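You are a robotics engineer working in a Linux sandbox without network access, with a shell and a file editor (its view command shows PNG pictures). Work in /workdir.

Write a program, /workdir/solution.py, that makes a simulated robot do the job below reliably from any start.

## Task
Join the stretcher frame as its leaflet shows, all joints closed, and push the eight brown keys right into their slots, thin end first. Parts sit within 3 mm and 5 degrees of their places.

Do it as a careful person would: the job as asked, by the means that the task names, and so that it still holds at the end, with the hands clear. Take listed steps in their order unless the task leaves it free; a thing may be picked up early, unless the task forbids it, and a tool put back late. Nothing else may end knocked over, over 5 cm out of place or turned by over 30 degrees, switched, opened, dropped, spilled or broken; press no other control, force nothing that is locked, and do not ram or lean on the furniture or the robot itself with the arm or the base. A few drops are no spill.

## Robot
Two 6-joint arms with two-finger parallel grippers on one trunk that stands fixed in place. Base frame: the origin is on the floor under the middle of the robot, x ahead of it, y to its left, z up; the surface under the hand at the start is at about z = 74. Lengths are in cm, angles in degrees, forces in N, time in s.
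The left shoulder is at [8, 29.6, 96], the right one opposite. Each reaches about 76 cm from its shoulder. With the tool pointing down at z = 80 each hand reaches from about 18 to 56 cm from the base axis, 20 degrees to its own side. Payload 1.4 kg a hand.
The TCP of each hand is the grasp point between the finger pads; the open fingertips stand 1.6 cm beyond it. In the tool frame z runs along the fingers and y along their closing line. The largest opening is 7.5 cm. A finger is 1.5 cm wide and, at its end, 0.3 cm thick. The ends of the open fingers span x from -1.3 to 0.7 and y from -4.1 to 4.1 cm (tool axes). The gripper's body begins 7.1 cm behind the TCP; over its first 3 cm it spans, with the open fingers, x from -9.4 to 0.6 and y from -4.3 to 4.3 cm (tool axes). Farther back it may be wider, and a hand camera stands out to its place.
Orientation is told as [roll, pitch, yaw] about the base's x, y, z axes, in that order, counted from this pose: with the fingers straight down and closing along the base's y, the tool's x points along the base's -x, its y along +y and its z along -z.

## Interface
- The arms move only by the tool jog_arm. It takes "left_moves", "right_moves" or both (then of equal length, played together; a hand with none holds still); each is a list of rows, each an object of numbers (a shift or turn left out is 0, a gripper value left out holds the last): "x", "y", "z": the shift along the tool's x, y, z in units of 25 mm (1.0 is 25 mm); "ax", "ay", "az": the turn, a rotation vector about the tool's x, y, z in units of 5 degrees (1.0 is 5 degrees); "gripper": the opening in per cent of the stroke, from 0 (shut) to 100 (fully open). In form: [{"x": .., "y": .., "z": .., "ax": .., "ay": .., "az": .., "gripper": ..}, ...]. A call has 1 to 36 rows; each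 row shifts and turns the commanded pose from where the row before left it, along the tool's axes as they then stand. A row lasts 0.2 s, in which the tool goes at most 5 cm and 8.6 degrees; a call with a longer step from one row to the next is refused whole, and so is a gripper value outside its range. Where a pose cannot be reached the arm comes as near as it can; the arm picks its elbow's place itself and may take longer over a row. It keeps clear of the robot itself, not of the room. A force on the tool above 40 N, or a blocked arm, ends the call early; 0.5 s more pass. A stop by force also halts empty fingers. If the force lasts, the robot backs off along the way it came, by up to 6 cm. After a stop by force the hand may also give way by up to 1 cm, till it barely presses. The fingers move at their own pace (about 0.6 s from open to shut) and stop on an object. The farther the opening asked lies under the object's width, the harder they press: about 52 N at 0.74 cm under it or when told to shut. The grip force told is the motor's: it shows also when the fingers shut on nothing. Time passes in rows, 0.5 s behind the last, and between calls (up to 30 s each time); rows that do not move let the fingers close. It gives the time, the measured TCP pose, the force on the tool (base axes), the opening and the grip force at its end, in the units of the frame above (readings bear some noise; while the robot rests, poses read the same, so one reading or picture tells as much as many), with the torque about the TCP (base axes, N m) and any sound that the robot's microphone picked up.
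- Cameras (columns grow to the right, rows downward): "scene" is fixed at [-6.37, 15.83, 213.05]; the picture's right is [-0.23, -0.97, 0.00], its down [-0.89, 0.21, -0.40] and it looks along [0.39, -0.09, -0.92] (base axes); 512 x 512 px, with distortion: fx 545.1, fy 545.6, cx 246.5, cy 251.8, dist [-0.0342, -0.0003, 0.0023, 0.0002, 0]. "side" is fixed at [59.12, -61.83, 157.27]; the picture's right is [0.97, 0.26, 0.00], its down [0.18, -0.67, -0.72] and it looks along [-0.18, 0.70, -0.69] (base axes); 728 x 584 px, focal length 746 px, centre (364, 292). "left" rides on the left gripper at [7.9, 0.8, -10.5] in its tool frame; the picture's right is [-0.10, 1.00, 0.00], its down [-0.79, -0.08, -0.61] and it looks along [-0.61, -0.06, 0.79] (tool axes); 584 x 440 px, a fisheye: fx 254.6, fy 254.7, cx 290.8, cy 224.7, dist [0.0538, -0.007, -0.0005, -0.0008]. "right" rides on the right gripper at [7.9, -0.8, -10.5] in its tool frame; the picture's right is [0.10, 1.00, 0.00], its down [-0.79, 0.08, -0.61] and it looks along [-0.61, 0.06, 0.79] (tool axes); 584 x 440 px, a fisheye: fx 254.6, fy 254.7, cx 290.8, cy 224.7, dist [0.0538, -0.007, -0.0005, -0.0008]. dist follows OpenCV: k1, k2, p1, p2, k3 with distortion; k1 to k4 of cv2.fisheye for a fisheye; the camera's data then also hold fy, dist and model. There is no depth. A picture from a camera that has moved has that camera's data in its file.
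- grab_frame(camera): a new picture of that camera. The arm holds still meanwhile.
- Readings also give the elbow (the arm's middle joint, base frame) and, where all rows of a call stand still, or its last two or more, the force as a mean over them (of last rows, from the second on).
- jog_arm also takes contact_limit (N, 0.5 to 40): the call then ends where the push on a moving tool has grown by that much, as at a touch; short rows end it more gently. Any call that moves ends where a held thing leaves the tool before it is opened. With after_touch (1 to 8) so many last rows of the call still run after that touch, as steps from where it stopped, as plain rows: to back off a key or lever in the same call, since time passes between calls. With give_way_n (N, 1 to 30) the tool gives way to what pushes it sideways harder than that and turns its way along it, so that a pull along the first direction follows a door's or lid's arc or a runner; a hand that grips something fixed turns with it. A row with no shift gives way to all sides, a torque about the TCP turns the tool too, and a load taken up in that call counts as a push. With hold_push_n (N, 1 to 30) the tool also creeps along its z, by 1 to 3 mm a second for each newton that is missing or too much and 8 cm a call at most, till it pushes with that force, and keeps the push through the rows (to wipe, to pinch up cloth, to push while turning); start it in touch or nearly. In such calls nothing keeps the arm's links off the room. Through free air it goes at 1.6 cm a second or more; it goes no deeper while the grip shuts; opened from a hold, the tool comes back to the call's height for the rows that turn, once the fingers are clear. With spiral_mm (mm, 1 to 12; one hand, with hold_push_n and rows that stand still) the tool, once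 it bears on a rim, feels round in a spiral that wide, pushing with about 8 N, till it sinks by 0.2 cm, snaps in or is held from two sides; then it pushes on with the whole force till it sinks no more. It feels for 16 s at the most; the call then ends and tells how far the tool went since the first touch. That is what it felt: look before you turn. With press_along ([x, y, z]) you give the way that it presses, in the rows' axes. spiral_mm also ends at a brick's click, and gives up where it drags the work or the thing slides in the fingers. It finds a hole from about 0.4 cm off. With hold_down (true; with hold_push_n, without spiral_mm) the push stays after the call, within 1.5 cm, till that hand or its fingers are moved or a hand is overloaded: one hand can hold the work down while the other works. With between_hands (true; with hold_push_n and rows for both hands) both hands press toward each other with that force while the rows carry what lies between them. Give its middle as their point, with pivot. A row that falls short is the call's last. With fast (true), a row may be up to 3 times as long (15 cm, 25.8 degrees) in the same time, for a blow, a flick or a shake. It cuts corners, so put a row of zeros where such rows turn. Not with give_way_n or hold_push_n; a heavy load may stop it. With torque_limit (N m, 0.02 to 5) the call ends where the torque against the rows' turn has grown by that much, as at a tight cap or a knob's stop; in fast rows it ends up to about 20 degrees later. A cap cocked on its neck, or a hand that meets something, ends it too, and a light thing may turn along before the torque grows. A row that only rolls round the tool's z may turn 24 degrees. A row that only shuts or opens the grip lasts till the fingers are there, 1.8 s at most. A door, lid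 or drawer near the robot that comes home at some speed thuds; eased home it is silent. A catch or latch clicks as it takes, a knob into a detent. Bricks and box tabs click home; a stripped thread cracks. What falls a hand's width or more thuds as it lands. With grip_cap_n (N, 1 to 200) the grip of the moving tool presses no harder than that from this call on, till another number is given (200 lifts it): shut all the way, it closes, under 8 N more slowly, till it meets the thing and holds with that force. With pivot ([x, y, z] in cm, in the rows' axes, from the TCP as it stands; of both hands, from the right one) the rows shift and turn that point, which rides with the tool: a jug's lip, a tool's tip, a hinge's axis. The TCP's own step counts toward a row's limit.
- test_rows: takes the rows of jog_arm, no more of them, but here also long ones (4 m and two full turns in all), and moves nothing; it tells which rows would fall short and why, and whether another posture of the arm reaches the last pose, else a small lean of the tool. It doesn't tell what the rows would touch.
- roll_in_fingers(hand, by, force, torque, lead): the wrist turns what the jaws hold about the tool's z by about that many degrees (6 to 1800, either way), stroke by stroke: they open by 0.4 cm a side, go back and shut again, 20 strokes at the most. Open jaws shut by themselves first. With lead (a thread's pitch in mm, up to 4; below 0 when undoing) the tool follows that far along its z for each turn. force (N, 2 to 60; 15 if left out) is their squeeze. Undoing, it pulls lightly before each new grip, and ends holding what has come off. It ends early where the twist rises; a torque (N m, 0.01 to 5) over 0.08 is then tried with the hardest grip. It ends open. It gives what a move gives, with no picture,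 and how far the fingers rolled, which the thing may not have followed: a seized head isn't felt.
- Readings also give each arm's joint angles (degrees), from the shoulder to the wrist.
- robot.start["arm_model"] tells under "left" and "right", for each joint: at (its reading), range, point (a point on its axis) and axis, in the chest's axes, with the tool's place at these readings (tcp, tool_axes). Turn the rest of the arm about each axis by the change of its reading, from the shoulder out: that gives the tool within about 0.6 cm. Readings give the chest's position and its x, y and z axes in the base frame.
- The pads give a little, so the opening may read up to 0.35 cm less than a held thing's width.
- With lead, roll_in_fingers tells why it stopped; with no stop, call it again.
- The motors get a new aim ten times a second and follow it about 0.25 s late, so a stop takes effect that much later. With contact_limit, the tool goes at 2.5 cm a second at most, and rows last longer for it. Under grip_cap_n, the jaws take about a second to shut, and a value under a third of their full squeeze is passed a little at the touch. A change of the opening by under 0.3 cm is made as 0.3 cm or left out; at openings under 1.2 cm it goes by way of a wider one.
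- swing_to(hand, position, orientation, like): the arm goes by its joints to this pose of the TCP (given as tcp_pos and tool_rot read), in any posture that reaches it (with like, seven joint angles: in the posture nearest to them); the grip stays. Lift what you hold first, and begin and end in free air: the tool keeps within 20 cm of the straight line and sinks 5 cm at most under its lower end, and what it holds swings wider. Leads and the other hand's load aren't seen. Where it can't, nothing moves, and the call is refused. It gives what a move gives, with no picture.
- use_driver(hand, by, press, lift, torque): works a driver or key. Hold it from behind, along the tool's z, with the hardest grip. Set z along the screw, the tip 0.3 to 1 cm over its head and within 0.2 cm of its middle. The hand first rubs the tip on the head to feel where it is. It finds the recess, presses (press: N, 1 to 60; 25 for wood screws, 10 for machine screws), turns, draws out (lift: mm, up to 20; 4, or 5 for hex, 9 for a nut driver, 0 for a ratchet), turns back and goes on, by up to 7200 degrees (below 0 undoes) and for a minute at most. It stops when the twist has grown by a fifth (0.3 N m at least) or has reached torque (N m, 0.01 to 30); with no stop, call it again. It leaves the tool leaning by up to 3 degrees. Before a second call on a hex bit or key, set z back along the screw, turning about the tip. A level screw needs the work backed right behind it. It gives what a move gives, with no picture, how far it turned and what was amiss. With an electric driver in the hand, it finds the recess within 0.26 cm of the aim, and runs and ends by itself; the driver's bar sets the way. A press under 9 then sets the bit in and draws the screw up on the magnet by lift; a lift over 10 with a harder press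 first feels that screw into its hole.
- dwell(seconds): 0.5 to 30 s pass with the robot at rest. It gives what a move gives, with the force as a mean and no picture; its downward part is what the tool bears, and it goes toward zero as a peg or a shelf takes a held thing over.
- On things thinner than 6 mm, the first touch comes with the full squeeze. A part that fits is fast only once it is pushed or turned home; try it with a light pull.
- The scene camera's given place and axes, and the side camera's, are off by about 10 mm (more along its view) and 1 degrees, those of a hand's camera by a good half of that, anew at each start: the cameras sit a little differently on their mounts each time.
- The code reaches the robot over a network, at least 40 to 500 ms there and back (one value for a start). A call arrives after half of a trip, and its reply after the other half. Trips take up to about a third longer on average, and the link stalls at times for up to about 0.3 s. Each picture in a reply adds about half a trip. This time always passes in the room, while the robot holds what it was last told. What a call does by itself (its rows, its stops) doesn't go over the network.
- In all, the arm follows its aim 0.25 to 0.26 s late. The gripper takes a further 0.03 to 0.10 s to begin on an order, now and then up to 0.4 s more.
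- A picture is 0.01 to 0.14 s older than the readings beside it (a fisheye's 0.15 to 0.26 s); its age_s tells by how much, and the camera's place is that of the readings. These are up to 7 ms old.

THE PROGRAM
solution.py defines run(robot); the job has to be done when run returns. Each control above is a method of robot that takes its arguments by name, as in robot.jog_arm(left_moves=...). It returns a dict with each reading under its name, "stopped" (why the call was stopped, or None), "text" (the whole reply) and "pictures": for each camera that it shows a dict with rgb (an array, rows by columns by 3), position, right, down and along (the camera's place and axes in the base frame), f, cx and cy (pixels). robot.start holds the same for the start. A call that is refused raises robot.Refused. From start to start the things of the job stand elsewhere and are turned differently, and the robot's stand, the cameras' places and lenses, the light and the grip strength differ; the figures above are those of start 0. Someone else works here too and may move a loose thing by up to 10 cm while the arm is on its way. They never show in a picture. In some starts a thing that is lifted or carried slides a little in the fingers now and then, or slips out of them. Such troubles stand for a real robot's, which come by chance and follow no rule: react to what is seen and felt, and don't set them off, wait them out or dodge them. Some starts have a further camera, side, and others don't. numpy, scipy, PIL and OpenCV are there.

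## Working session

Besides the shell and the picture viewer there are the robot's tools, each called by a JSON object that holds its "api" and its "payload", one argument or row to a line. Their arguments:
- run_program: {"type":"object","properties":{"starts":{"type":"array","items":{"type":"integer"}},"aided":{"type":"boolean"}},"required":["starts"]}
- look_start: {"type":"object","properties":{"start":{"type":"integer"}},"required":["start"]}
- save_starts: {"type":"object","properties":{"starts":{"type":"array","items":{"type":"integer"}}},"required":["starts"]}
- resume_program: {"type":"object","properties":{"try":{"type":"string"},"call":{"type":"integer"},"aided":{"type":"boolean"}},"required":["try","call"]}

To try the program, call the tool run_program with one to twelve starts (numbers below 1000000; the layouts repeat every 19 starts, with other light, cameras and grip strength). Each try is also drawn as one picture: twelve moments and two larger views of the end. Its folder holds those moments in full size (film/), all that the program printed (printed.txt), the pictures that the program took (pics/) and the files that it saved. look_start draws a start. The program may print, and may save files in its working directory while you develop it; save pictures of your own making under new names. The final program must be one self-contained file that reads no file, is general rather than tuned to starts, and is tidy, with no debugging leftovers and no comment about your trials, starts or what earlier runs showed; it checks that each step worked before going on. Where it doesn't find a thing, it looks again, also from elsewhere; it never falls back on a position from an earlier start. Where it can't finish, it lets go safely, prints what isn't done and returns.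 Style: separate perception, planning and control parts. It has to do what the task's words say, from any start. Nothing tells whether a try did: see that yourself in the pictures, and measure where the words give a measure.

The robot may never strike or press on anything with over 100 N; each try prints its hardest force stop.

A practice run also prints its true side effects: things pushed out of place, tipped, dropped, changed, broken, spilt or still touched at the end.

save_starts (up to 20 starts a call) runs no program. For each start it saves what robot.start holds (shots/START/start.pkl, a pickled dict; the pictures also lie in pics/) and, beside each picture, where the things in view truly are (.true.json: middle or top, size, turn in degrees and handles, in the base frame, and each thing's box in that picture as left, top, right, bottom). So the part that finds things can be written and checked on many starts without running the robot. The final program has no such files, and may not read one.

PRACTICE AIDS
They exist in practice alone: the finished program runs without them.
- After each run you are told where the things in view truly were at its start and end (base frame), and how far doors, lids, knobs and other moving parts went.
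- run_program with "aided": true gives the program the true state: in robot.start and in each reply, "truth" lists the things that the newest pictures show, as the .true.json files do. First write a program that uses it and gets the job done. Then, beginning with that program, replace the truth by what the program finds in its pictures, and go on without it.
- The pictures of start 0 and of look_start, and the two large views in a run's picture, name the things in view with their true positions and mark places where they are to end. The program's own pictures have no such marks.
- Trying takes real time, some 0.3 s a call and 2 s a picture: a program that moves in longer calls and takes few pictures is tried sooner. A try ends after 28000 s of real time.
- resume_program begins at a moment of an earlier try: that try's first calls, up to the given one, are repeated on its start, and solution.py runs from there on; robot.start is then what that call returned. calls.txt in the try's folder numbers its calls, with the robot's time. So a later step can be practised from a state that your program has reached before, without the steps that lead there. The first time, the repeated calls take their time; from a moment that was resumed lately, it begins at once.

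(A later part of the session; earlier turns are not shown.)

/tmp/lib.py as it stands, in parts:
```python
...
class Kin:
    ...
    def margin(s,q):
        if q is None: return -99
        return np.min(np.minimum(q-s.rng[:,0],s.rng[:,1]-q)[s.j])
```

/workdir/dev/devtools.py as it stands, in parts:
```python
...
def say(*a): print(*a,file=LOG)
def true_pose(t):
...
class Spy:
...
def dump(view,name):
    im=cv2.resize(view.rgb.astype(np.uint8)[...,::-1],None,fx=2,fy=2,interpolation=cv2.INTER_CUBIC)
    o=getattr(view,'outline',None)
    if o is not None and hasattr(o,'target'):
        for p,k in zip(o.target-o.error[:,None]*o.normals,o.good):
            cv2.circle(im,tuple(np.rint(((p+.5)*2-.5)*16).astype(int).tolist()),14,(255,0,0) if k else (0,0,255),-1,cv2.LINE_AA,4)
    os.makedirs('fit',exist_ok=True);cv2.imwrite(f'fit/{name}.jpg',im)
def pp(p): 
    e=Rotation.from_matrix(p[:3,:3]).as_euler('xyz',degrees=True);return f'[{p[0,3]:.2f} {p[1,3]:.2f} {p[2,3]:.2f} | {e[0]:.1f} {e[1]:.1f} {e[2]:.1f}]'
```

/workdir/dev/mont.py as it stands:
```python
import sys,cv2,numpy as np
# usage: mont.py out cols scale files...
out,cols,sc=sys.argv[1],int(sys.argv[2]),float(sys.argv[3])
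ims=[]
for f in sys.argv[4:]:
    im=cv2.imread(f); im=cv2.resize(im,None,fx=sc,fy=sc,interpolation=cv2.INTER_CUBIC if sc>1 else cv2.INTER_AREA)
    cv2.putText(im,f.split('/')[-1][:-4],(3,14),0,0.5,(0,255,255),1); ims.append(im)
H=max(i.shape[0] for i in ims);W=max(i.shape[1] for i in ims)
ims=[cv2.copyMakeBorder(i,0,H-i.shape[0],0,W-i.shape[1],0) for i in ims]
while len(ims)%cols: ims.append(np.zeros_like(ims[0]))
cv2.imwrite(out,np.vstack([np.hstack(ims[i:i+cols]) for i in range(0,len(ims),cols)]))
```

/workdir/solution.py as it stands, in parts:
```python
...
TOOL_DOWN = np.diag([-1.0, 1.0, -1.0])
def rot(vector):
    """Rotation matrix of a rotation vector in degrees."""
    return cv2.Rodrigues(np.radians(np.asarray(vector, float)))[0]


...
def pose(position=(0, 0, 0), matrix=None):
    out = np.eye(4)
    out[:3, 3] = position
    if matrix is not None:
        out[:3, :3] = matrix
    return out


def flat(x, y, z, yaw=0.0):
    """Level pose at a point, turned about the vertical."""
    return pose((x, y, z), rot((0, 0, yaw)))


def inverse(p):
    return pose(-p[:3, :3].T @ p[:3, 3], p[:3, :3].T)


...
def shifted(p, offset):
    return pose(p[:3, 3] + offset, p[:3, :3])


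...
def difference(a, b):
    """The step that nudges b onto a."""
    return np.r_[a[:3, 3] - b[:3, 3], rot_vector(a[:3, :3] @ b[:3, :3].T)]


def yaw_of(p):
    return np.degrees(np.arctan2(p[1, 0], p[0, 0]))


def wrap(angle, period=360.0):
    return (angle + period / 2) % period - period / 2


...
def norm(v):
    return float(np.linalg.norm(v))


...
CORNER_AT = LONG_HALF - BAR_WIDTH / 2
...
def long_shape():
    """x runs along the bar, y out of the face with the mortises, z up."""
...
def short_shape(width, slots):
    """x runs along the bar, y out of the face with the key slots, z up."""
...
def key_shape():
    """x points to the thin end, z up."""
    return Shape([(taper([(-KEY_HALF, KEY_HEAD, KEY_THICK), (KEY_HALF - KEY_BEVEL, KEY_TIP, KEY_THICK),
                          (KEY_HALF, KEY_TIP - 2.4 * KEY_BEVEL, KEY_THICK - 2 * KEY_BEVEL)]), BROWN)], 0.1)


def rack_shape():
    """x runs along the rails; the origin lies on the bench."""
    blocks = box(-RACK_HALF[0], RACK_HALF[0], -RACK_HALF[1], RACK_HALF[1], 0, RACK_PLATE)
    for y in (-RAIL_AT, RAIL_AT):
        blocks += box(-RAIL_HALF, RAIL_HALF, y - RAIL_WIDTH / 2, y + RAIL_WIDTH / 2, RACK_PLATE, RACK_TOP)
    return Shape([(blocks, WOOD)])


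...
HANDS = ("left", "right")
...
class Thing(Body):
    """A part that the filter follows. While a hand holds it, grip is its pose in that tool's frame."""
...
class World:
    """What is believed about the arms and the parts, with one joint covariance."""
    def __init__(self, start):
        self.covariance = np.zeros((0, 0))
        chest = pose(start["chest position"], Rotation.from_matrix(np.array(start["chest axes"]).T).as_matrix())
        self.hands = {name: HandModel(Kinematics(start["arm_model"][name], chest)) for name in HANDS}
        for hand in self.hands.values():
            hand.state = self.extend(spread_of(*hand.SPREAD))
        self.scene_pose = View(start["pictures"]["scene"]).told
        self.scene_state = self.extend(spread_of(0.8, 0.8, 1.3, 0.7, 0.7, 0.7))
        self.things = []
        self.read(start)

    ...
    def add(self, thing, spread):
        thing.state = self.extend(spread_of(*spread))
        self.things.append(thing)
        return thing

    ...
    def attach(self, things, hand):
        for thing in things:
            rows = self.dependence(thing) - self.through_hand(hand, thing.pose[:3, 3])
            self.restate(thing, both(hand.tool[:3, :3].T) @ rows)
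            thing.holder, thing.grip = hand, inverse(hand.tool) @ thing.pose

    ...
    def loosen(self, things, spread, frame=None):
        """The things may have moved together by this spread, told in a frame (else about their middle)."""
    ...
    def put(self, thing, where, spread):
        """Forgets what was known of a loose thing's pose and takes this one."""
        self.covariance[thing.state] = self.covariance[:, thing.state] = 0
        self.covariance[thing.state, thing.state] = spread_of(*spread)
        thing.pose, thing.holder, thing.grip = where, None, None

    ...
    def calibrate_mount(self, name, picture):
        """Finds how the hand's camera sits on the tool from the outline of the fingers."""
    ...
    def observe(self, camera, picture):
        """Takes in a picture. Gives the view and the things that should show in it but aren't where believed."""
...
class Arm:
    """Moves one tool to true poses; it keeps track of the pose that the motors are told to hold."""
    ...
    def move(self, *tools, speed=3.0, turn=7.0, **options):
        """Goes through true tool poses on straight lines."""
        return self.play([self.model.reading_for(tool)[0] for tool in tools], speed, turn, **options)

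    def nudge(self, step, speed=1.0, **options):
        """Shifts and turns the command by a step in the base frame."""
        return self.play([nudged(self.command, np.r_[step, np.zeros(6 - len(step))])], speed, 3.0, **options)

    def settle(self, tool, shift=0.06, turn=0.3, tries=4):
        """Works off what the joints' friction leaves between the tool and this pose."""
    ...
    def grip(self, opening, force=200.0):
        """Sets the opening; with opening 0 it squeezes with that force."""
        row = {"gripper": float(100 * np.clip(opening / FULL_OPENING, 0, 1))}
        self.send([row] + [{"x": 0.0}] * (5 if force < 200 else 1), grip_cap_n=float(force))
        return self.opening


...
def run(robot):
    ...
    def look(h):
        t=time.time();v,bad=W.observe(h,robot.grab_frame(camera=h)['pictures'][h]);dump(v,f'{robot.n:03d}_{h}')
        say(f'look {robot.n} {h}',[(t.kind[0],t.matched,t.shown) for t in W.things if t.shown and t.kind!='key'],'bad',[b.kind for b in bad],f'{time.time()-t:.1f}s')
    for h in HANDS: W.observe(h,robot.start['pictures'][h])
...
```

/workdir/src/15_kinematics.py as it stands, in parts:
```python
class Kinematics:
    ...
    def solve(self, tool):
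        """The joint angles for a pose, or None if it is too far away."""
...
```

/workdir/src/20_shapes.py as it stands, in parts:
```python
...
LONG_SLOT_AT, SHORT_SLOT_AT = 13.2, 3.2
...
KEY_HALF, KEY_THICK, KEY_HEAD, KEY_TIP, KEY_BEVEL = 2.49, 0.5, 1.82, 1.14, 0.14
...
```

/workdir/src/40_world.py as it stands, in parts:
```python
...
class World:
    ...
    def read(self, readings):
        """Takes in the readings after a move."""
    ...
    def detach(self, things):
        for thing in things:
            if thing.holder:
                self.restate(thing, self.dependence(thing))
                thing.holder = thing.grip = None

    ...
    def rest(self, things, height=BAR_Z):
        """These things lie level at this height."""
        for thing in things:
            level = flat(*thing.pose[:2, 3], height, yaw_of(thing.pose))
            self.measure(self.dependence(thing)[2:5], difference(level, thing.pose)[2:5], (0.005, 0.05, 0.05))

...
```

```bash
cd /workdir && cat >> dev/devtools.py <<'EOF'
class _P(pickle.Pickler):
    def persistent_id(s,o):
        if isinstance(o,Spy): return ('robot',)
        if isinstance(o,type) and globals().get(o.__name__) is o and o.__module__==World.__module__: return ('g',o.__name__)
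class _U(pickle.Unpickler):
    def persistent_load(s,p): return s.robot if p[0]=='robot' else globals()[p[1]]
def checkpoint(robot,name,state):
    os.makedirs('ck',exist_ok=True)
    with open(f'ck/{robot.n:04d}_{name}.pkl','wb') as f: _P(f).dump((robot.n,state))
def restore(robot,path):
    u=_U(open(path,'rb'));u.robot=robot;robot.n,state=u.load();return state
EOF
cat > build.sh <<'EOF'
#!/bin/bash
# build.sh [dev files...] : src + dev files -> solution.py
cd /workdir; cat src/*.py "$@" > solution.py; python3 -m py_compile solution.py && rm -rf __pycache__
EOF
chmod +x build.sh
cat > dev/ex5.py <<'EOF'
def down(p,yaw,lean=(0,0,0)): return pose(p,rot(lean)@rot((0,0,yaw))@TOOL_DOWN)
def run(robot):
    robot=Spy(robot);W=World(robot.start);A={h:Arm(robot,W,h) for h in HANDS};L,R=A['left'],A['right']
    SH=dict(long=long_shape(),short=short_shape(3.2,1),brace=short_shape(2.6,0),key=key_shape(),rack=rack_shape())
    for t in robot.start['truth']:
        k,p=true_pose(t)
        if k: W.add(Thing(k,SH[k],p),(.1,.1,.003,.02,.02,.5))
    for h in HANDS: say(W.calibrate_mount(h,robot.start['pictures'][h]))
    def look(h,fix=True):
        t=time.time();pic=robot.grab_frame(camera=h)['pictures'][h];v,bad=W.observe(h,pic)
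        for b in bad:
            if fix and not b.holder and b.kind!='key' and b.share<.2 and b.shown>40:
                c=[p for k,p in map(true_pose,robot.truth) if k==b.kind and all(norm(p[:2,3]-o.pose[:2,3])>1.5 for o in W.things if o is not b and o.kind==k)]
                if c: W.put(b,min(c,key=lambda p:norm(p[:2,3]-b.pose[:2,3])),(.1,.1,.003,.02,.02,.7));say('REFOUND',b.kind,pp(b.pose));v,bad=W.observe(h,pic);break
        dump(v,f'{robot.n:03d}_{h}')
        say(f'look {robot.n} {h}',[(t.kind[0],t.matched,t.shown) for t in W.things if t.shown and t.kind!='key'],'bad',[b.kind for b in bad],f'{time.time()-t:.1f}s')
    for h in HANDS: W.observe(h,robot.start['pictures'][h])
    L.move(down((30,40,92),0))
    for p,y in(((40,-12,86),-40),((42,-5,85),80),((38,0,84),10),((44,-10,83),40)): R.move(down(p,y));look('right')
    R.move(down((30,-25,92),0))
    for p,y in(((42,25,86),50),((40,15,84),-20),((42,10,85),-90),((35,5,84),-60)): L.move(down(p,y));look('left')
    L.move(down((30,30,92),0))
    long,short=W.things[1],W.things[2];say(pp(long.pose),pp(short.pose))
    if abs(wrap(yaw_of(short.pose)))>90 and short.pose[0,3]<1e9: F=flat(0,0,0,180) if abs(wrap(yaw_of(short.pose)-20))>100 else np.eye(4)
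    else: F=np.eye(4)
    G=F@pose((-1.5,0,0.3),TOOL_DOWN)
    R.move(shifted(short.pose@G,(0,0,8)));look('right');say(pp(short.pose))
    R.grip(5.0);R.move(shifted(short.pose@G,(0,0,4)));look('right');R.move(short.pose@G,speed=1.5);R.settle(short.pose@G);say('err',difference(R.tool,short.pose@G));look('right')
    R.grip(0);W.attach([short],R.model);W.loosen([short],(.1,.15,.05,.5,.5,1),R.tool);look('right');say(pp(short.pose),pp(short.grip))
    def goal(gap,z=0): return long.pose@flat(CORNER_AT*np.sign(-long.pose[1,0]),1.6+6.8+gap,z,90)@F
    def rel(): return pp(inverse(goal(0)@F)@short.pose@F)
    R.move(shifted(R.tool,(0,0,5)),speed=1.5);look('right')
    R.move(goal(3.2,5)@inverse(short.grip),goal(3.2,.5)@inverse(short.grip),speed=1.5);look('right');say(rel())
    for i in range(2):
        T=goal(2.6,.03)@inverse(short.grip);R.move(T,speed=.5);R.settle(T);look('right');say('rel',rel(),pp(short.grip))
    checkpoint(robot,'aim',(W,A,long,short,F))
    d=-(goal(0)@F)[:3,0]
    for i in range(8):
        R.nudge(d*.4);W.loosen([long],(.2,.2,0,0,0,1));W.loosen([short],(.05,.02,.05,.2,.5,.2),R.tool);look('right');say('rel',rel(),'long',pp(long.pose))
    checkpoint(robot,'in',(W,A,long,short,F))
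EOF
./build.sh dev/devtools.py dev/ex5.py
```

```text
(no output)
```

{"api": "run_program", "payload": {
  "starts": [14],
  "aided": true
}}

```text
start 14: the program ran to its end; ended at 78 s after 57 calls; force stops 0; side effects: frame left is still touched; picture: runs/007_start14/film.png
truly, at the start (base frame, cm): stamped stretcher bar middle [62.6, 10.1, 75.7], turned -92.0 degrees; long stretcher bar middle [31.0, 9.9, 75.7], turned 92.0 degrees; short stretcher bar middle [47.4, -0.1, 75.7], turned 63.0 degrees; short stretcher bar middle [45.4, 30.0, 75.7], turned 121.0 degrees; cross brace middle [48.4, 19.1, 75.7], turned -100.0 degrees; canvas key middle [39.8, -18.7, 75.9], turned -174.0 degrees; canvas key middle [40.7, -26.7, 75.9], turned -174.0 degrees; canvas key middle [45.0, -18.2, 75.9], turned -174.0 degrees; canvas key middle [45.9, -26.1, 75.9], turned -174.0 degrees; canvas key middle [50.2, -17.6, 75.9], turned -174.0 degrees; canvas key middle [51.1, -25.5, 75.9], turned -174.0 degrees; canvas key middle [55.3, -17.0, 75.9], turned -174.0 degrees; canvas key middle [56.2, -24.9, 75.9], turned -174.0 degrees; key rest middle [48.1, -22.3, 74.8], turned -84.0 degrees; green small tube middle [49.4, -45.4, 75.4], turned -90.0 degrees; black small tube middle [54.6, -45.4, 75.4], turned -90.0 degrees
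truly, at the end (base frame, cm): stamped stretcher bar middle [62.6, 10.1, 75.7], turned -92.0 degrees; long stretcher bar middle [30.8, 9.9, 75.7], turned 91.0 degrees; short stretcher bar middle [39.7, -8.3, 75.7], turned 92.0 degrees; short stretcher bar middle [45.4, 30.0, 75.7], turned 121.0 degrees; cross brace middle [48.4, 19.1, 75.7], turned -100.0 degrees; canvas key middle [39.8, -18.7, 75.9], turned -174.0 degrees; canvas key middle [40.7, -26.7, 75.9], turned -174.0 degrees; canvas key middle [45.0, -18.2, 75.9], turned -174.0 degrees; canvas key middle [45.9, -26.1, 75.9], turned -174.0 degrees; canvas key middle [50.2, -17.6, 75.9], turned -174.0 degrees; canvas key middle [51.1, -25.5, 75.9], turned -174.0 degrees; canvas key middle [55.3, -17.0, 75.9], turned -174.0 degrees; canvas key middle [56.2, -24.9, 75.9], turned -174.0 degrees; key rest middle [48.1, -22.3, 74.8], turned -84.0 degrees; dipper cup middle [34.0, 51.5, 75.7], turned 90.0 degrees; dipper cup middle [42.0, 51.5, 75.7], turned 90.0 degrees
```

```bash
cd /workdir && sed -n '22,200p' runs/007_start14/log.txt | cut -c1-180; ls runs/007_start14/ck runs/007_start14/fit
```

```text
[31.05 9.97 75.70 | -0.0 0.0 -88.1] [47.38 -0.09 75.70 | 0.0 -0.0 -27.4]
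   #20 r n=14 t=43.3 p=[49.22, 1.53, 85.06] r=[7.1, -4.8, -29.5] F=[-0.8, -0.3, 0.3] w=7.5 g=0.0  
REFOUND long [62.60 10.10 75.70 | 0.0 0.0 88.0]
look 21 right [('l', 6, 306), ('l', 0, 50), ('s', 0, 137), ('b', 0, 121), ('r', 75, 262)] bad ['long', 'long', 'short', 'brace', 'key', 'key', 'key', 'key', 'key', 'key', 'rack'] 1
[47.38 -0.09 75.70 | 0.0 -0.0 -27.4]
   #22 r n=2 t=45.4 p=[49.5, 1.64, 84.25] r=[7.4, -4.9, -29.6] F=[-8.8, -4.9, -1.9] w=5.0 g=0.1 {'grip_cap_n': 200.0} 
   #23 r n=4 t=46.9 p=[45.41, 1.25, 79.8] r=[1.3, -0.8, -29.1] F=[4.0, 1.5, -1.0] w=5.0 g=0.0  
REFOUND long [62.60 10.10 75.70 | 0.0 0.0 88.0]
look 24 right [('l', 1, 157), ('l', 0, 149), ('s', 2, 172), ('b', 1, 136), ('r', 50, 212)] bad ['long', 'long', 'short', 'brace', 'key', 'key', 'key', 'key', 'key', 'key', 'rack'] 
   #25 r n=6 t=49.8 p=[45.83, 1.49, 76.37] r=[2.4, -1.3, -29.2] F=[-0.1, 1.2, 0.1] w=5.0 g=0.1  
   #26 r n=1 t=50.7 p=[45.74, 1.6, 76.05] r=[2.6, -0.8, -29.2] F=[-0.8, -0.7, 0.7] w=5.0 g=0.0  
err [-0.04 -0.01 -0.04  0.13  0.11 -0.05]
look 27 right [('l', 128, 128), ('l', 115, 130), ('s', 138, 152), ('b', 118, 119), ('r', 214, 224)] bad [] 1.2s
   #28 r n=2 t=52.6 p=[45.78, 1.63, 76.0] r=[3.0, -0.8, -29.2] F=[2.6, 1.6, 2.9] w=3.15 g=54.9 {'grip_cap_n': 200.0} 
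look 29 right [('l', 137, 137), ('l', 115, 131), ('s', 115, 118), ('b', 117, 119), ('r', 229, 236)] bad [] 1.2s
[47.34 -0.19 75.71 | 0.1 0.0 -27.1] [-1.61 -0.01 0.21 | 179.9 0.1 179.7]
   #30 r n=7 t=55.2 p=[45.85, 1.52, 80.89] r=[2.9, -0.8, -29.3] F=[-0.7, 0.7, 0.0] w=3.15 g=54.4  
look 31 right [('l', 176, 177), ('l', 124, 148), ('s', 118, 118), ('b', 144, 150), ('r', 218, 228)] bad [] 1.2s
   #32 r n=13 t=59.1 p=[41.6, -7.16, 76.46] r=[1.6, -2.1, -0.4] F=[-0.7, 0.0, 0.2] w=3.15 g=55.2  
look 33 right [('l', 52, 53), ('l', 90, 103), ('s', 113, 118), ('s', 22, 22), ('b', 139, 142), ('r', 307, 350)] bad [] 1.4s
[3.29 0.08 0.69 | 0.2 -0.1 -0.2]
   #34 r n=4 t=61.2 p=[40.91, -7.33, 75.84] r=[1.6, -2.1, -0.2] F=[3.1, 2.3, 2.5] w=3.15 g=54.6  
   #35 r n=1 t=62.0 p=[40.87, -7.26, 75.84] r=[1.5, -2.1, -0.1] F=[0.2, -0.8, -0.2] w=3.15 g=54.7  
   #36 r n=1 t=62.9 p=[40.9, -7.12, 75.82] r=[1.3, -2.1, 0.1] F=[-1.4, -0.7, -0.1] w=3.15 g=55.1  
look 37 right [('l', 51, 52), ('l', 103, 103), ('s', 111, 117), ('s', 20, 22), ('b', 135, 138), ('r', 305, 342)] bad [] 1.1s
rel [2.70 0.01 0.03 | -0.0 -0.1 0.1] [-1.61 -0.01 0.21 | -180.0 0.1 179.7]
   #38 r n=1 t=64.4 p=[40.9, -7.13, 75.85] r=[1.3, -2.1, 0.1] F=[1.2, -0.8, 1.0] w=3.15 g=54.8  
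   #39 r n=1 t=65.2 p=[40.88, -7.16, 75.86] r=[1.4, -2.0, 0.0] F=[2.6, 1.3, 2.1] w=3.15 g=55.2  
   #40 r n=1 t=66.1 p=[40.89, -7.2, 75.82] r=[1.5, -2.1, -0.1] F=[3.8, 1.9, 3.3] w=3.15 g=55.1  
look 41 right [('l', 51, 52), ('l', 103, 103), ('s', 112, 117), ('s', 21, 22), ('b', 134, 138), ('r', 306, 340)] bad [] 1.2s
rel [2.65 -0.01 0.03 | 0.1 -0.1 0.1] [-1.61 -0.01 0.21 | -179.9 0.1 179.7]
   #42 r n=1 t=67.6 p=[40.42, -7.24, 75.82] r=[1.4, -1.9, -0.2] F=[2.7, 1.8, 1.7] w=3.15 g=54.5  
look 43 right [('l', 52, 53), ('l', 109, 109), ('s', 101, 105), ('s', 20, 22), ('b', 132, 137), ('r', 289, 325)] bad [] 1.1s
rel [2.20 -0.13 0.01 | 0.1 0.2 -0.1] long [31.06 10.01 75.70 | -0.0 0.0 -88.1]
   #44 r n=1 t=69.2 p=[40.1, -7.24, 75.82] r=[1.5, -2.1, -0.2] F=[3.8, 1.0, 4.1] w=3.15 g=54.8  
look 45 right [('l', 52, 53), ('l', 113, 113), ('s', 98, 103), ('s', 21, 23), ('b', 136, 139), ('r', 281, 316)] bad [] 1.1s
rel [2.00 -0.11 0.01 | 0.2 0.1 -0.1] long [30.99 9.99 75.70 | -0.0 0.0 -88.2]
   #46 r n=1 t=70.7 p=[39.76, -7.26, 75.82] r=[1.6, -2.1, -0.3] F=[3.3, 0.3, 3.9] w=3.15 g=54.9  
look 47 right [('l', 49, 50), ('l', 119, 119), ('s', 99, 101), ('s', 24, 24), ('b', 133, 136), ('r', 255, 305)] bad [] 1.1s
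rel [1.86 -0.00 0.01 | 0.3 0.0 0.2] long [30.91 9.93 75.70 | -0.0 0.0 -88.5]
   #48 r n=1 t=72.1 p=[39.32, -7.28, 75.83] r=[1.5, -2.0, -0.3] F=[3.6, 2.1, 1.7] w=3.15 g=54.5  
look 49 right [('l', 48, 49), ('l', 134, 134), ('s', 92, 95), ('s', 23, 26), ('b', 136, 137), ('r', 246, 292)] bad [] 1.2s
rel [1.42 -0.01 0.02 | 0.2 0.2 0.1] long [30.90 9.93 75.70 | -0.0 0.0 -88.5]
   #50 r n=1 t=73.6 p=[38.89, -7.3, 75.8] r=[1.5, -1.9, -0.4] F=[2.4, 0.8, 3.7] w=3.15 g=54.4  
look 51 right [('l', 46, 47), ('l', 147, 147), ('s', 89, 91), ('s', 29, 29), ('b', 138, 139), ('r', 228, 284)] bad [] 1.2s
rel [0.98 -0.01 -0.00 | 0.3 0.3 0.1] long [30.92 9.93 75.70 | -0.0 0.0 -88.6]
   #52 r n=1 t=75.1 p=[38.48, -7.3, 75.77] r=[1.5, -1.9, -0.3] F=[1.9, 0.6, 3.8] w=3.15 g=54.7  
look 53 right [('l', 44, 45), ('l', 147, 147), ('s', 83, 83), ('s', 29, 31), ('b', 134, 135), ('r', 213, 277)] bad [] 1.3s
rel [0.58 -0.00 -0.02 | 0.3 0.3 0.1] long [30.90 9.92 75.70 | -0.0 0.0 -88.5]
   #54 r n=1 t=76.5 p=[38.13, -7.31, 75.81] r=[1.6, -2.0, -0.3] F=[3.4, 3.2, 3.9] w=3.15 g=55.6  
look 55 right [('l', 43, 44), ('l', 160, 162), ('s', 64, 64), ('s', 32, 32), ('b', 133, 134), ('r', 203, 270)] bad [] 1.1s
rel [0.23 -0.00 0.01 | 0.3 0.2 0.2] long [30.89 9.92 75.70 | -0.0 0.0 -88.6]
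   #56 r n=1 t=77.9 p=[37.76, -7.31, 75.82] r=[1.6, -2.1, -0.3] F=[3.7, 0.6, 4.2] w=3.15 g=55.2  
look 57 right [('l', 43, 43), ('l', 159, 163), ('s', 61, 61), ('s', 36, 36), ('b', 130, 131), ('r', 209, 264)] bad [] 1.1s
rel [0.03 0.04 0.01 | 0.4 0.4 0.4] long [30.82 9.92 75.70 | -0.0 0.0 -88.8]
runs/007_start14/ck:
0041_aim.pkl
0057_in.pkl

runs/007_start14/fit:
003_right.jpg
005_right.jpg
007_right.jpg
009_right.jpg
012_left.jpg
014_left.jpg
016_left.jpg
018_left.jpg
021_right.jpg
024_right.jpg
027_right.jpg
029_right.jpg
031_right.jpg
033_right.jpg
037_right.jpg
041_right.jpg
043_right.jpg
045_right.jpg
047_right.jpg
049_right.jpg
051_right.jpg
053_right.jpg
055_right.jpg
057_right.jpg
```

```bash
cd /workdir && sed -n '19,25p' runs/007_start14/calls.txt | cut -c1-1500; python3 dev/mont.py pics/m.png 3 0.5 runs/007_start14/fit/{021,024,027,041,049,057}_right.jpg
```

```text
19 39.6 s jog_arm
20 43.3 s jog_arm
21 43.5 s grab_frame
22 45.4 s jog_arm
23 46.9 s jog_arm
24 47.1 s grab_frame
25 49.8 s jog_arm
```

View /workdir/pics/m.png

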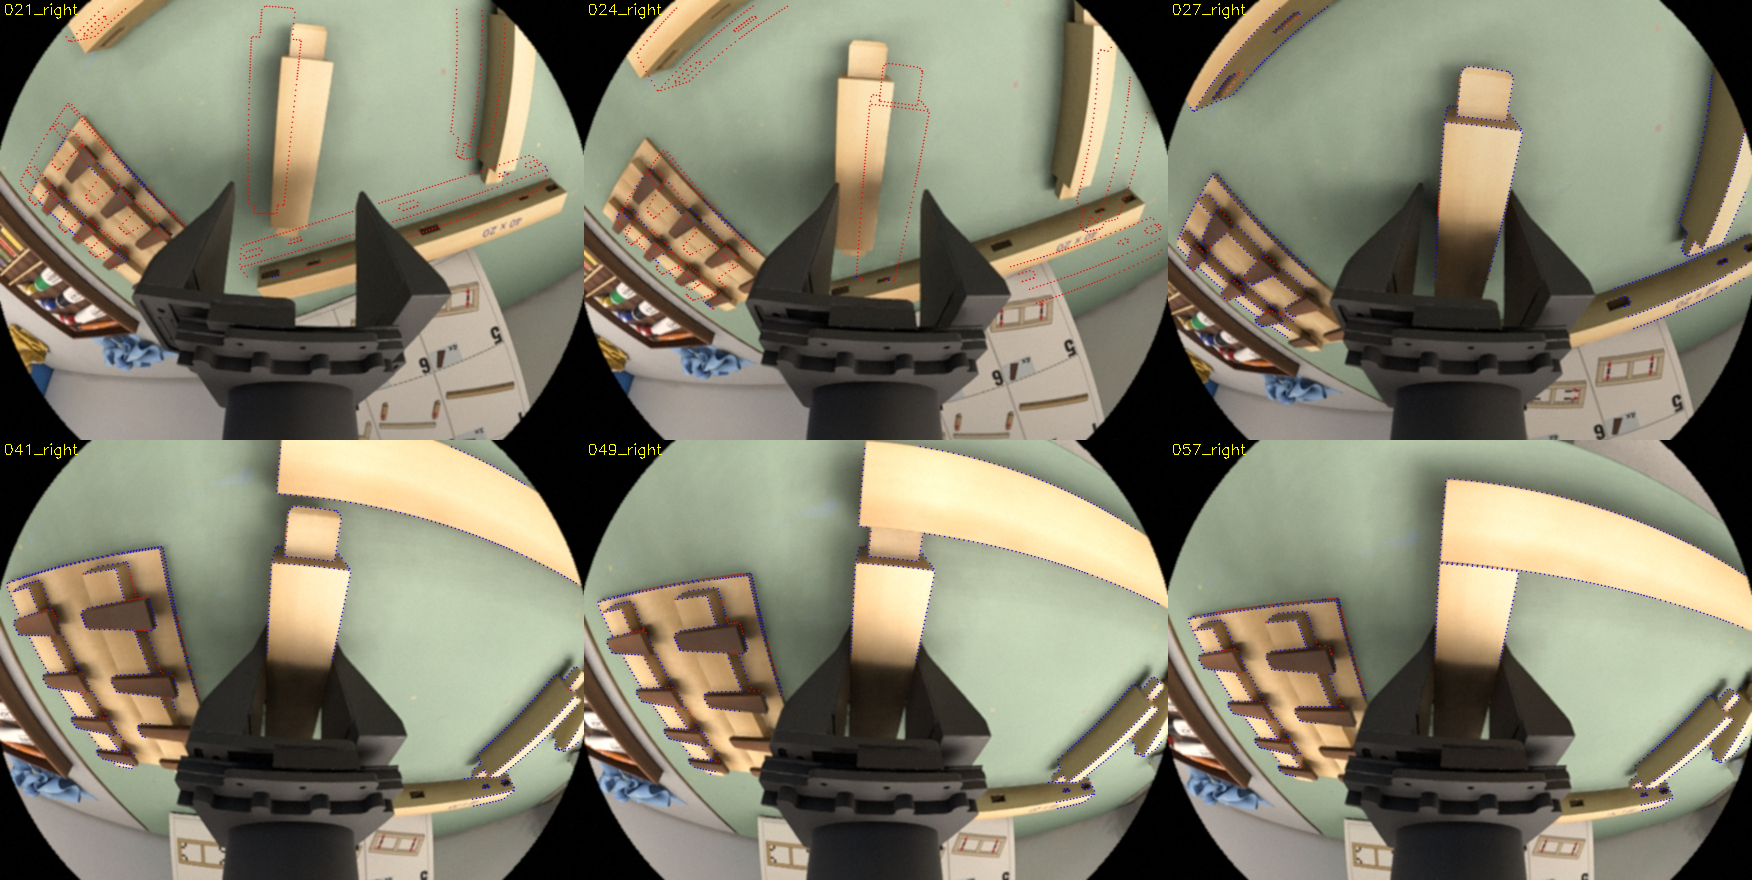

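```bash
cd /workdir && cat > dev/exlib.py <<'EOF'
def down(p,yaw,lean=(0,0,0)): return pose(p,rot(lean)@rot((0,0,yaw))@TOOL_DOWN)
def looker(robot,W):
    def look(h,fix=True):
        t=time.time();pic=robot.grab_frame(camera=h)['pictures'][h];v,bad=W.observe(h,pic)
        for b in bad:
            if fix and not b.holder and b.kind!='key' and b.share<.2 and b.shown>40 and len(bad)<3:
                c=[p for k,p in map(true_pose,robot.truth) if k==b.kind and all(norm(p[:2,3]-o.pose[:2,3])>1.5 for o in W.things if o is not b and o.kind==k)]
                if c: W.put(b,min(c,key=lambda p:norm(p[:2,3]-b.pose[:2,3])),(.1,.1,.003,.02,.02,.7));say('REFOUND',b.kind,pp(b.pose));v,bad=W.observe(h,pic);break
        dump(v,f'{robot.n:03d}_{h}')
        say(f'look {robot.n} {h}',[(t.kind[0],t.matched,t.shown) for t in W.things if t.shown and (t.kind!='key' or t.holder)],'bad',[b.kind for b in bad],f'{time.time()-t:.1f}s')
    return look
EOF
cat > dev/ex6.py <<'EOF'
def run(robot):
    robot=Spy(robot);W,A,long,short,F=restore(robot,'/workdir/runs/007_start14/ck/0057_in.pkl');L,R=A['left'],A['right'];look=looker(robot,W)
    def goal(gap,z=0): return long.pose@flat(CORNER_AT*np.sign(-long.pose[1,0]),1.6+6.8+gap,z,90)@F
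    def rel(): return pp(inverse(goal(0)@F)@short.pose@F)
    d=-(goal(0)@F)[:3,0]
    for s in (.3,.3,.3,-.4,-.4,-.4,-.4,.8,.8):
        R.nudge(d*s);W.loosen([long],(.3,.1,0,0,0,1));W.loosen([short],(.05,.02,.05,.2,.5,.2),R.tool);look('right');say('rel',rel(),'long',pp(long.pose))
    R.grip(5.5);W.detach([short]);W.loosen([short],(.1,.1,.05,.5,.5,1));W.rest([short]);R.move(shifted(R.tool,(0,0,5)));look('right');say('rel',rel())
    checkpoint(robot,'out',(W,A,long,short,F))
    keys=[t for t in W.things if t.kind=='key']
    for k in keys: say(pp(k.pose))
EOF
./build.sh dev/devtools.py dev/exlib.py dev/ex6.py; cat > dev/t9.py <<'EOF'
exec(open('/workdir/dev/lib.py').read())
d=pickle.load(open('/workdir/shots/14/start.pkl','rb'));W=World(d);K=W.hands['right'].kinematics
print(K.range)
for p,r in(((45.9,1.7,84.2),(2.7,-1.1,-29)),((49.5,1.64,84.25),(7.4,-4.9,-29.6)),((45.9,1.7,80.2),(2.7,-1.1,-29)),((45.9,1.7,76),(2.7,-1.1,-29))):
    T=pose(p,Rotation.from_euler('xyz',r,degrees=True).as_matrix()@TOOL_DOWN);j=K.solve(T);print(j,K.margin(j))
EOF
python3 dev/t9.py
```

```text
[[-148.  173.]
 [ -88.  118.]
 [   2.  175.]
 [ -88.   88.]
 [   2.  178.]
 [-118.  118.]]
[33.99 67.95 30.39 78.76 89.75 62.97] 4.194231221131275
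[32.17 73.21 19.69 78.28 90.79 61.39] -1.157126351450188
[33.99 67.65 40.07 69.38 89.75 62.97] 9.035515641429441
[33.99 70.15 44.74 62.21 89.75 62.97] 11.368677801995148
```

{"api": "resume_program", "payload": {
  "try": "007_start14",
  "call": 57,
  "aided": true
}}

```text
start 14: the program ran to its end; ended at 95 s after 21 calls; force stops 0; side effects: none; picture: runs/008_start14/film.png
truly, at the start (base frame, cm): stamped stretcher bar middle [62.6, 10.1, 75.7], turned -92.0 degrees; long stretcher bar middle [31.0, 9.9, 75.7], turned 92.0 degrees; short stretcher bar middle [47.4, -0.1, 75.7], turned 63.0 degrees; short stretcher bar middle [45.4, 30.0, 75.7], turned 121.0 degrees; cross brace middle [48.4, 19.1, 75.7], turned -100.0 degrees; canvas key middle [39.8, -18.7, 75.9], turned -174.0 degrees; canvas key middle [40.7, -26.7, 75.9], turned -174.0 degrees; canvas key middle [45.0, -18.2, 75.9], turned -174.0 degrees; canvas key middle [45.9, -26.1, 75.9], turned -174.0 degrees; canvas key middle [50.2, -17.6, 75.9], turned -174.0 degrees; canvas key middle [51.1, -25.5, 75.9], turned -174.0 degrees; canvas key middle [55.3, -17.0, 75.9], turned -174.0 degrees; canvas key middle [56.2, -24.9, 75.9], turned -174.0 degrees; key rest middle [48.1, -22.3, 74.8], turned -84.0 degrees; green small tube middle [49.4, -45.4, 75.4], turned -90.0 degrees; black small tube middle [54.6, -45.4, 75.4], turned -90.0 degrees
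truly, at the end (base frame, cm): stamped stretcher bar middle [62.6, 10.1, 75.7], turned -92.0 degrees; long stretcher bar middle [30.3, 9.9, 75.7], turned 90.0 degrees; short stretcher bar middle [38.7, -8.3, 75.7], turned 92.0 degrees; short stretcher bar middle [45.4, 30.0, 75.7], turned 121.0 degrees; cross brace middle [48.4, 19.1, 75.7], turned -100.0 degrees; canvas key middle [39.8, -18.7, 75.9], turned -174.0 degrees; canvas key middle [40.7, -26.7, 75.9], turned -174.0 degrees; canvas key middle [45.0, -18.2, 75.9], turned -174.0 degrees; canvas key middle [45.9, -26.1, 75.9], turned -174.0 degrees; canvas key middle [50.2, -17.6, 75.9], turned -174.0 degrees; canvas key middle [51.1, -25.5, 75.9], turned -174.0 degrees; canvas key middle [55.3, -17.0, 75.9], turned -174.0 degrees; canvas key middle [56.2, -24.9, 75.9], turned -174.0 degrees; key rest middle [48.1, -22.3, 74.8], turned -84.0 degrees; dipper cup middle [34.0, 51.5, 75.7], turned 90.0 degrees; dipper cup middle [42.0, 51.5, 75.7], turned 90.0 degrees
```

```bash
cd /workdir && cat runs/008_start14/log.txt | cut -c1-180; python3 dev/mont.py pics/m.png 3 0.5 runs/008_start14/fit/{063,067,071,075,078}_right.jpg
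```

```text
   #58 r n=1 t=79.1 p=[37.42, -7.31, 75.78] r=[1.5, -2.0, -0.2] F=[3.8, 2.1, 3.8] w=3.15 g=54.9  
look 59 right [('l', 42, 42), ('l', 162, 163), ('s', 61, 61), ('s', 38, 39), ('b', 128, 128), ('r', 199, 254)] bad [] 1.1s
rel [0.03 0.12 -0.02 | 0.3 0.4 0.9] long [30.63 9.91 75.70 | -0.0 0.0 -89.2]
   #60 r n=1 t=80.6 p=[37.12, -7.33, 75.8] r=[1.6, -2.0, -0.2] F=[2.1, -0.4, 3.0] w=3.15 g=54.4  
look 61 right [('l', 40, 41), ('l', 165, 165), ('s', 61, 61), ('s', 39, 40), ('b', 122, 122), ('r', 186, 246)] bad [] 1.3s
rel [0.05 0.20 0.00 | 0.4 0.3 1.4] long [30.48 9.88 75.70 | -0.0 0.0 -89.8]
   #62 r n=1 t=82.0 p=[36.79, -7.35, 75.82] r=[1.5, -1.9, -0.3] F=[3.7, 0.3, 1.6] w=3.15 g=55.0  
look 63 right [('l', 40, 41), ('l', 165, 165), ('s', 61, 62), ('s', 37, 38), ('b', 121, 121), ('r', 181, 237)] bad [] 1.0s
rel [0.05 0.26 0.01 | 0.3 0.4 1.8] long [30.31 9.89 75.70 | -0.0 0.0 -90.3]
   #64 r n=1 t=83.5 p=[37.01, -7.39, 75.81] r=[1.4, -1.8, -0.4] F=[-1.5, -0.5, -0.5] w=3.15 g=55.1  
look 65 right [('l', 41, 42), ('l', 166, 166), ('s', 61, 62), ('s', 38, 38), ('b', 123, 123), ('r', 187, 242)] bad [] 1.0s
rel [0.07 0.24 0.01 | 0.3 0.4 1.7] long [30.38 9.94 75.70 | -0.0 0.0 -90.1]
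   #66 r n=1 t=84.9 p=[37.41, -7.37, 75.81] r=[1.3, -1.8, -0.3] F=[-1.8, -0.4, -0.5] w=3.15 g=54.9  
look 67 right [('l', 40, 42), ('l', 165, 166), ('s', 62, 62), ('s', 38, 40), ('b', 124, 124), ('r', 197, 252)] bad [] 1.1s
rel [0.13 0.21 0.02 | 0.2 0.4 1.4] long [30.55 10.00 75.70 | -0.0 0.0 -89.7]
   #68 r n=1 t=86.3 p=[37.81, -7.33, 75.82] r=[1.4, -1.9, -0.5] F=[-1.8, -1.6, -0.2] w=3.15 g=55.3  
look 69 right [('l', 43, 44), ('l', 153, 154), ('s', 65, 65), ('s', 36, 36), ('b', 128, 128), ('r', 206, 262)] bad [] 1.2s
rel [0.33 0.16 0.04 | 0.3 0.1 1.0] long [30.65 10.05 75.70 | -0.0 0.0 -89.4]
   #70 r n=1 t=87.8 p=[38.19, -7.32, 75.84] r=[1.4, -1.9, -0.5] F=[-2.0, -1.7, -0.3] w=3.15 g=55.0  
look 71 right [('l', 45, 45), ('l', 150, 150), ('s', 84, 84), ('s', 32, 32), ('b', 132, 132), ('r', 218, 271)] bad [] 1.0s
rel [0.65 0.16 0.04 | 0.2 0.3 1.0] long [30.67 10.05 75.70 | -0.0 0.0 -89.3]
   #72 r n=2 t=89.4 p=[37.64, -7.23, 75.83] r=[1.6, -2.1, -0.5] F=[1.8, 0.8, 1.8] w=3.15 g=55.2  
look 73 right [('l', 44, 45), ('l', 163, 164), ('s', 62, 63), ('s', 36, 36), ('b', 131, 131), ('r', 203, 262)] bad [] 1.1s
rel [0.23 0.08 0.04 | 0.4 0.1 0.7] long [30.63 10.06 75.70 | -0.0 0.0 -89.2]
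   #74 r n=2 t=91.0 p=[36.77, -7.3, 75.82] r=[1.6, -1.9, -0.5] F=[2.6, 1.1, 1.7] w=3.15 g=55.0  
look 75 right [('l', 41, 42), ('l', 165, 165), ('s', 61, 61), ('s', 34, 38), ('b', 121, 121), ('r', 181, 236)] bad [] 1.0s
rel [0.05 0.24 0.00 | 0.4 0.3 1.7] long [30.28 9.97 75.70 | -0.0 0.0 -90.3]
   #76 r n=2 t=92.8 p=[36.51, -7.48, 75.72] r=[1.5, -1.7, -0.5] F=[1.3, 0.8, -1.4] w=5.45 g=0.1 {'grip_cap_n': 200.0} 
   #77 r n=4 t=94.3 p=[36.43, -7.67, 80.59] r=[1.5, -1.8, -0.6] F=[-0.4, 0.2, -0.1] w=5.45 g=0.0  
look 78 right [('l', 24, 25), ('l', 175, 175), ('s', 110, 110), ('s', 76, 79), ('b', 102, 103), ('r', 190, 222)] bad [] 0.9s
rel [0.05 0.23 0.01 | -0.0 -0.0 1.7]
[39.80 -18.77 75.87 | -0.0 -0.0 -83.5]
[40.68 -26.71 75.87 | -0.0 0.0 -83.6]
[44.99 -18.20 75.87 | -0.0 -0.0 -83.5]
[45.88 -26.13 75.87 | -0.0 0.0 -83.6]
[50.17 -17.61 75.87 | -0.0 -0.0 -83.7]
[51.06 -25.55 75.87 | -0.0 0.0 -83.7]
[55.35 -17.03 75.87 | -0.0 -0.0 -83.7]
[56.25 -24.96 75.87 | -0.0 0.0 -83.8]
```

```bash
cd /workdir && cat > dev/ex7.py <<'EOF'
def run(robot):
    robot=Spy(robot);W,A,long,short,F=restore(robot,'/workdir/runs/008_start14/ck/0078_out.pkl');L,R=A['left'],A['right'];look=looker(robot,W)
    def goal(gap,z=0): return long.pose@flat(CORNER_AT*np.sign(-long.pose[1,0]),1.6+6.8+gap,z,90)@F
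    def rel(): return pp(inverse(goal(0)@F)@short.pose@F)
    def loose():
        W.loosen([long],(.2,.1,0,0,0,1));W.loosen([short],(.2,.1,0,0,0,1))
    c=long.pose@flat(CORNER_AT*np.sign(-long.pose[1,0]),0,0);x,y=c[:2,3]
    L.grip(0,10);R.grip(0,10)
    R.move(down((x+19.5,y,82),80,(0,8,0)))
    L.move(down((x-4,y+10,86),-60),down((x-3,y,82),-90,(0,-12,0)));look('left')
    T=down((x-2.3,y,76.5),-90,(0,-12,0));L.move(T,speed=1);L.settle(T)
    T=down((x+18.3,y+.3,76.5),88,(0,8,0));R.move(T,speed=1);R.settle(T);look('right');look('left')
    for i in range(14):
        R.nudge(np.array((-.3,0,0)));say('   L',L.robot.last['left_ft_force'],L.robot.last['left_tcp_pos'])
        if R.force[0]>28 or R.stopped: break
    loose();look('left');look('right');say('rel',rel())
    R.nudge(np.array((2.5,0,0)));L.nudge(np.array((-1,0,0)));R.move(shifted(R.tool,(0,0,5)));L.move(shifted(L.tool,(0,0,8)),down((30,25,90),0))
    G=F@pose((-1.5,0,0.3),TOOL_DOWN);R.grip(5)
    R.move(shifted(short.pose@G,(0,0,5)));loose();look('right');say('rel',rel());R.move(short.pose@G,speed=1.5);R.settle(short.pose@G)
    R.grip(0);W.attach([short],R.model);W.loosen([short],(.1,.15,.05,.5,.5,1),R.tool);look('right')
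    d=-(goal(0)@F)[:3,0]
    for s in (-.5,-.5,-.5,.7,.7):
        R.nudge(d*s);W.loosen([long],(.3,.1,0,0,0,1));W.loosen([short],(.05,.02,.05,.2,.5,.2),R.tool);look('right');say('rel',rel(),'long',pp(long.pose))
    R.grip(5.5);W.detach([short]);W.loosen([short],(.1,.1,.05,.5,.5,1));W.rest([short]);R.move(shifted(R.tool,(0,0,5)));look('right');say('rel',rel())
    checkpoint(robot,'pressed',(W,A,long,short,F))
    key=[t for t in W.things if t.kind=='key'][0]
    G=pose((-1.4,0,1.6-0.45),rot((0,0,180))@TOOL_DOWN)
    R.grip(3.2);R.move(shifted(key.pose@G,(0,0,3)));look('right');R.move(key.pose@G,speed=1);R.settle(key.pose@G);look('right');say('err',difference(R.tool,key.pose@G))
    R.grip(0);W.attach([key],R.model);W.loosen([key],(.05,.1,.03,1,1,3),R.tool);look('right');say(pp(key.grip))
    R.move(shifted(R.tool,(0,0,4.5)),speed=1);W.loosen([key],(.03,.02,.03,1,1,1),R.tool);look('right');say(pp(key.grip))
    def kgoal(depth,z=0): return long.pose@flat(LONG_SLOT_AT*np.sign(-long.pose[1,0]),1.6+KEY_HALF-depth,z,-90)
    def krel(): return pp(inverse(kgoal(0))@key.pose)
    R.move(kgoal(-1,4.5)@inverse(key.grip));look('right');R.move(kgoal(-.6)@inverse(key.grip),speed=1);look('right');say('krel',krel())
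    for i in range(2):
        T=kgoal(-.3)@inverse(key.grip);R.move(T,speed=.5);R.settle(T);look('right');say('krel',krel(),pp(key.grip))
    checkpoint(robot,'kaim',(W,A,long,short,F,key))
    d=kgoal(0)[:3,0]
    for i in range(9):
        R.nudge(d*.4);W.loosen([long,short],(.2,.1,0,0,0,1));W.loosen([short],(.1,.1,0,0,0,.5));W.loosen([key],(.05,.02,.05,.5,1,.5),R.tool);look('right');say('krel',krel(),'long',pp(long.pose))
    checkpoint(robot,'kin',(W,A,long,short,F,key))
EOF
./build.sh dev/devtools.py dev/exlib.py dev/ex7.py
```

```text
(no output)
```

{"api": "resume_program", "payload": {
  "try": "008_start14",
  "call": 78,
  "aided": true
}}

```text
start 14: the program ran to its end; ended at 212 s after 101 calls; force stops 0; side effects: frame key0 is still touched; picture: runs/009_start14/film.png
truly, at the start (base frame, cm): stamped stretcher bar middle [62.6, 10.1, 75.7], turned -92.0 degrees; long stretcher bar middle [31.0, 9.9, 75.7], turned 92.0 degrees; short stretcher bar middle [47.4, -0.1, 75.7], turned 63.0 degrees; short stretcher bar middle [45.4, 30.0, 75.7], turned 121.0 degrees; cross brace middle [48.4, 19.1, 75.7], turned -100.0 degrees; canvas key middle [39.8, -18.7, 75.9], turned -174.0 degrees; canvas key middle [40.7, -26.7, 75.9], turned -174.0 degrees; canvas key middle [45.0, -18.2, 75.9], turned -174.0 degrees; canvas key middle [45.9, -26.1, 75.9], turned -174.0 degrees; canvas key middle [50.2, -17.6, 75.9], turned -174.0 degrees; canvas key middle [51.1, -25.5, 75.9], turned -174.0 degrees; canvas key middle [55.3, -17.0, 75.9], turned -174.0 degrees; canvas key middle [56.2, -24.9, 75.9], turned -174.0 degrees; key rest middle [48.1, -22.3, 74.8], turned -84.0 degrees; green small tube middle [49.4, -45.4,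 75.4], turned -90.0 degrees; black small tube middle [54.6, -45.4, 75.4], turned -90.0 degrees
truly, at the end (base frame, cm): stamped stretcher bar middle [62.6, 10.1, 75.7], turned -92.0 degrees; long stretcher bar middle [27.1, 10.1, 75.7], turned 79.0 degrees; short stretcher bar middle [35.9, -9.0, 75.7], turned 86.0 degrees; short stretcher bar middle [45.4, 30.0, 75.7], turned 121.0 degrees; cross brace middle [48.4, 19.1, 75.7], turned -100.0 degrees; canvas key middle [28.7, -3.3, 75.3], turned 85.0 degrees; canvas key middle [40.8, -26.8, 75.9], turned -173.0 degrees; canvas key middle [45.0, -18.2, 75.9], turned -173.0 degrees; canvas key middle [45.9, -26.2, 75.9], turned -173.0 degrees; canvas key middle [50.3, -17.6, 75.9], turned -174.0 degrees; canvas key middle [51.1, -25.6, 75.9], turned -173.0 degrees; canvas key middle [55.4, -17.1, 75.9], turned -174.0 degrees; canvas key middle [56.3, -25.0, 75.9], turned -174.0 degrees; key rest middle [48.1, -22.3, 74.8], turned -83.0 degrees; dipper cup middle [34.0, 51.5, 75.7], turned 90.0 degrees; dipper cup middle [42.0, 51.5, 75.7], turned 90.0 degrees
```

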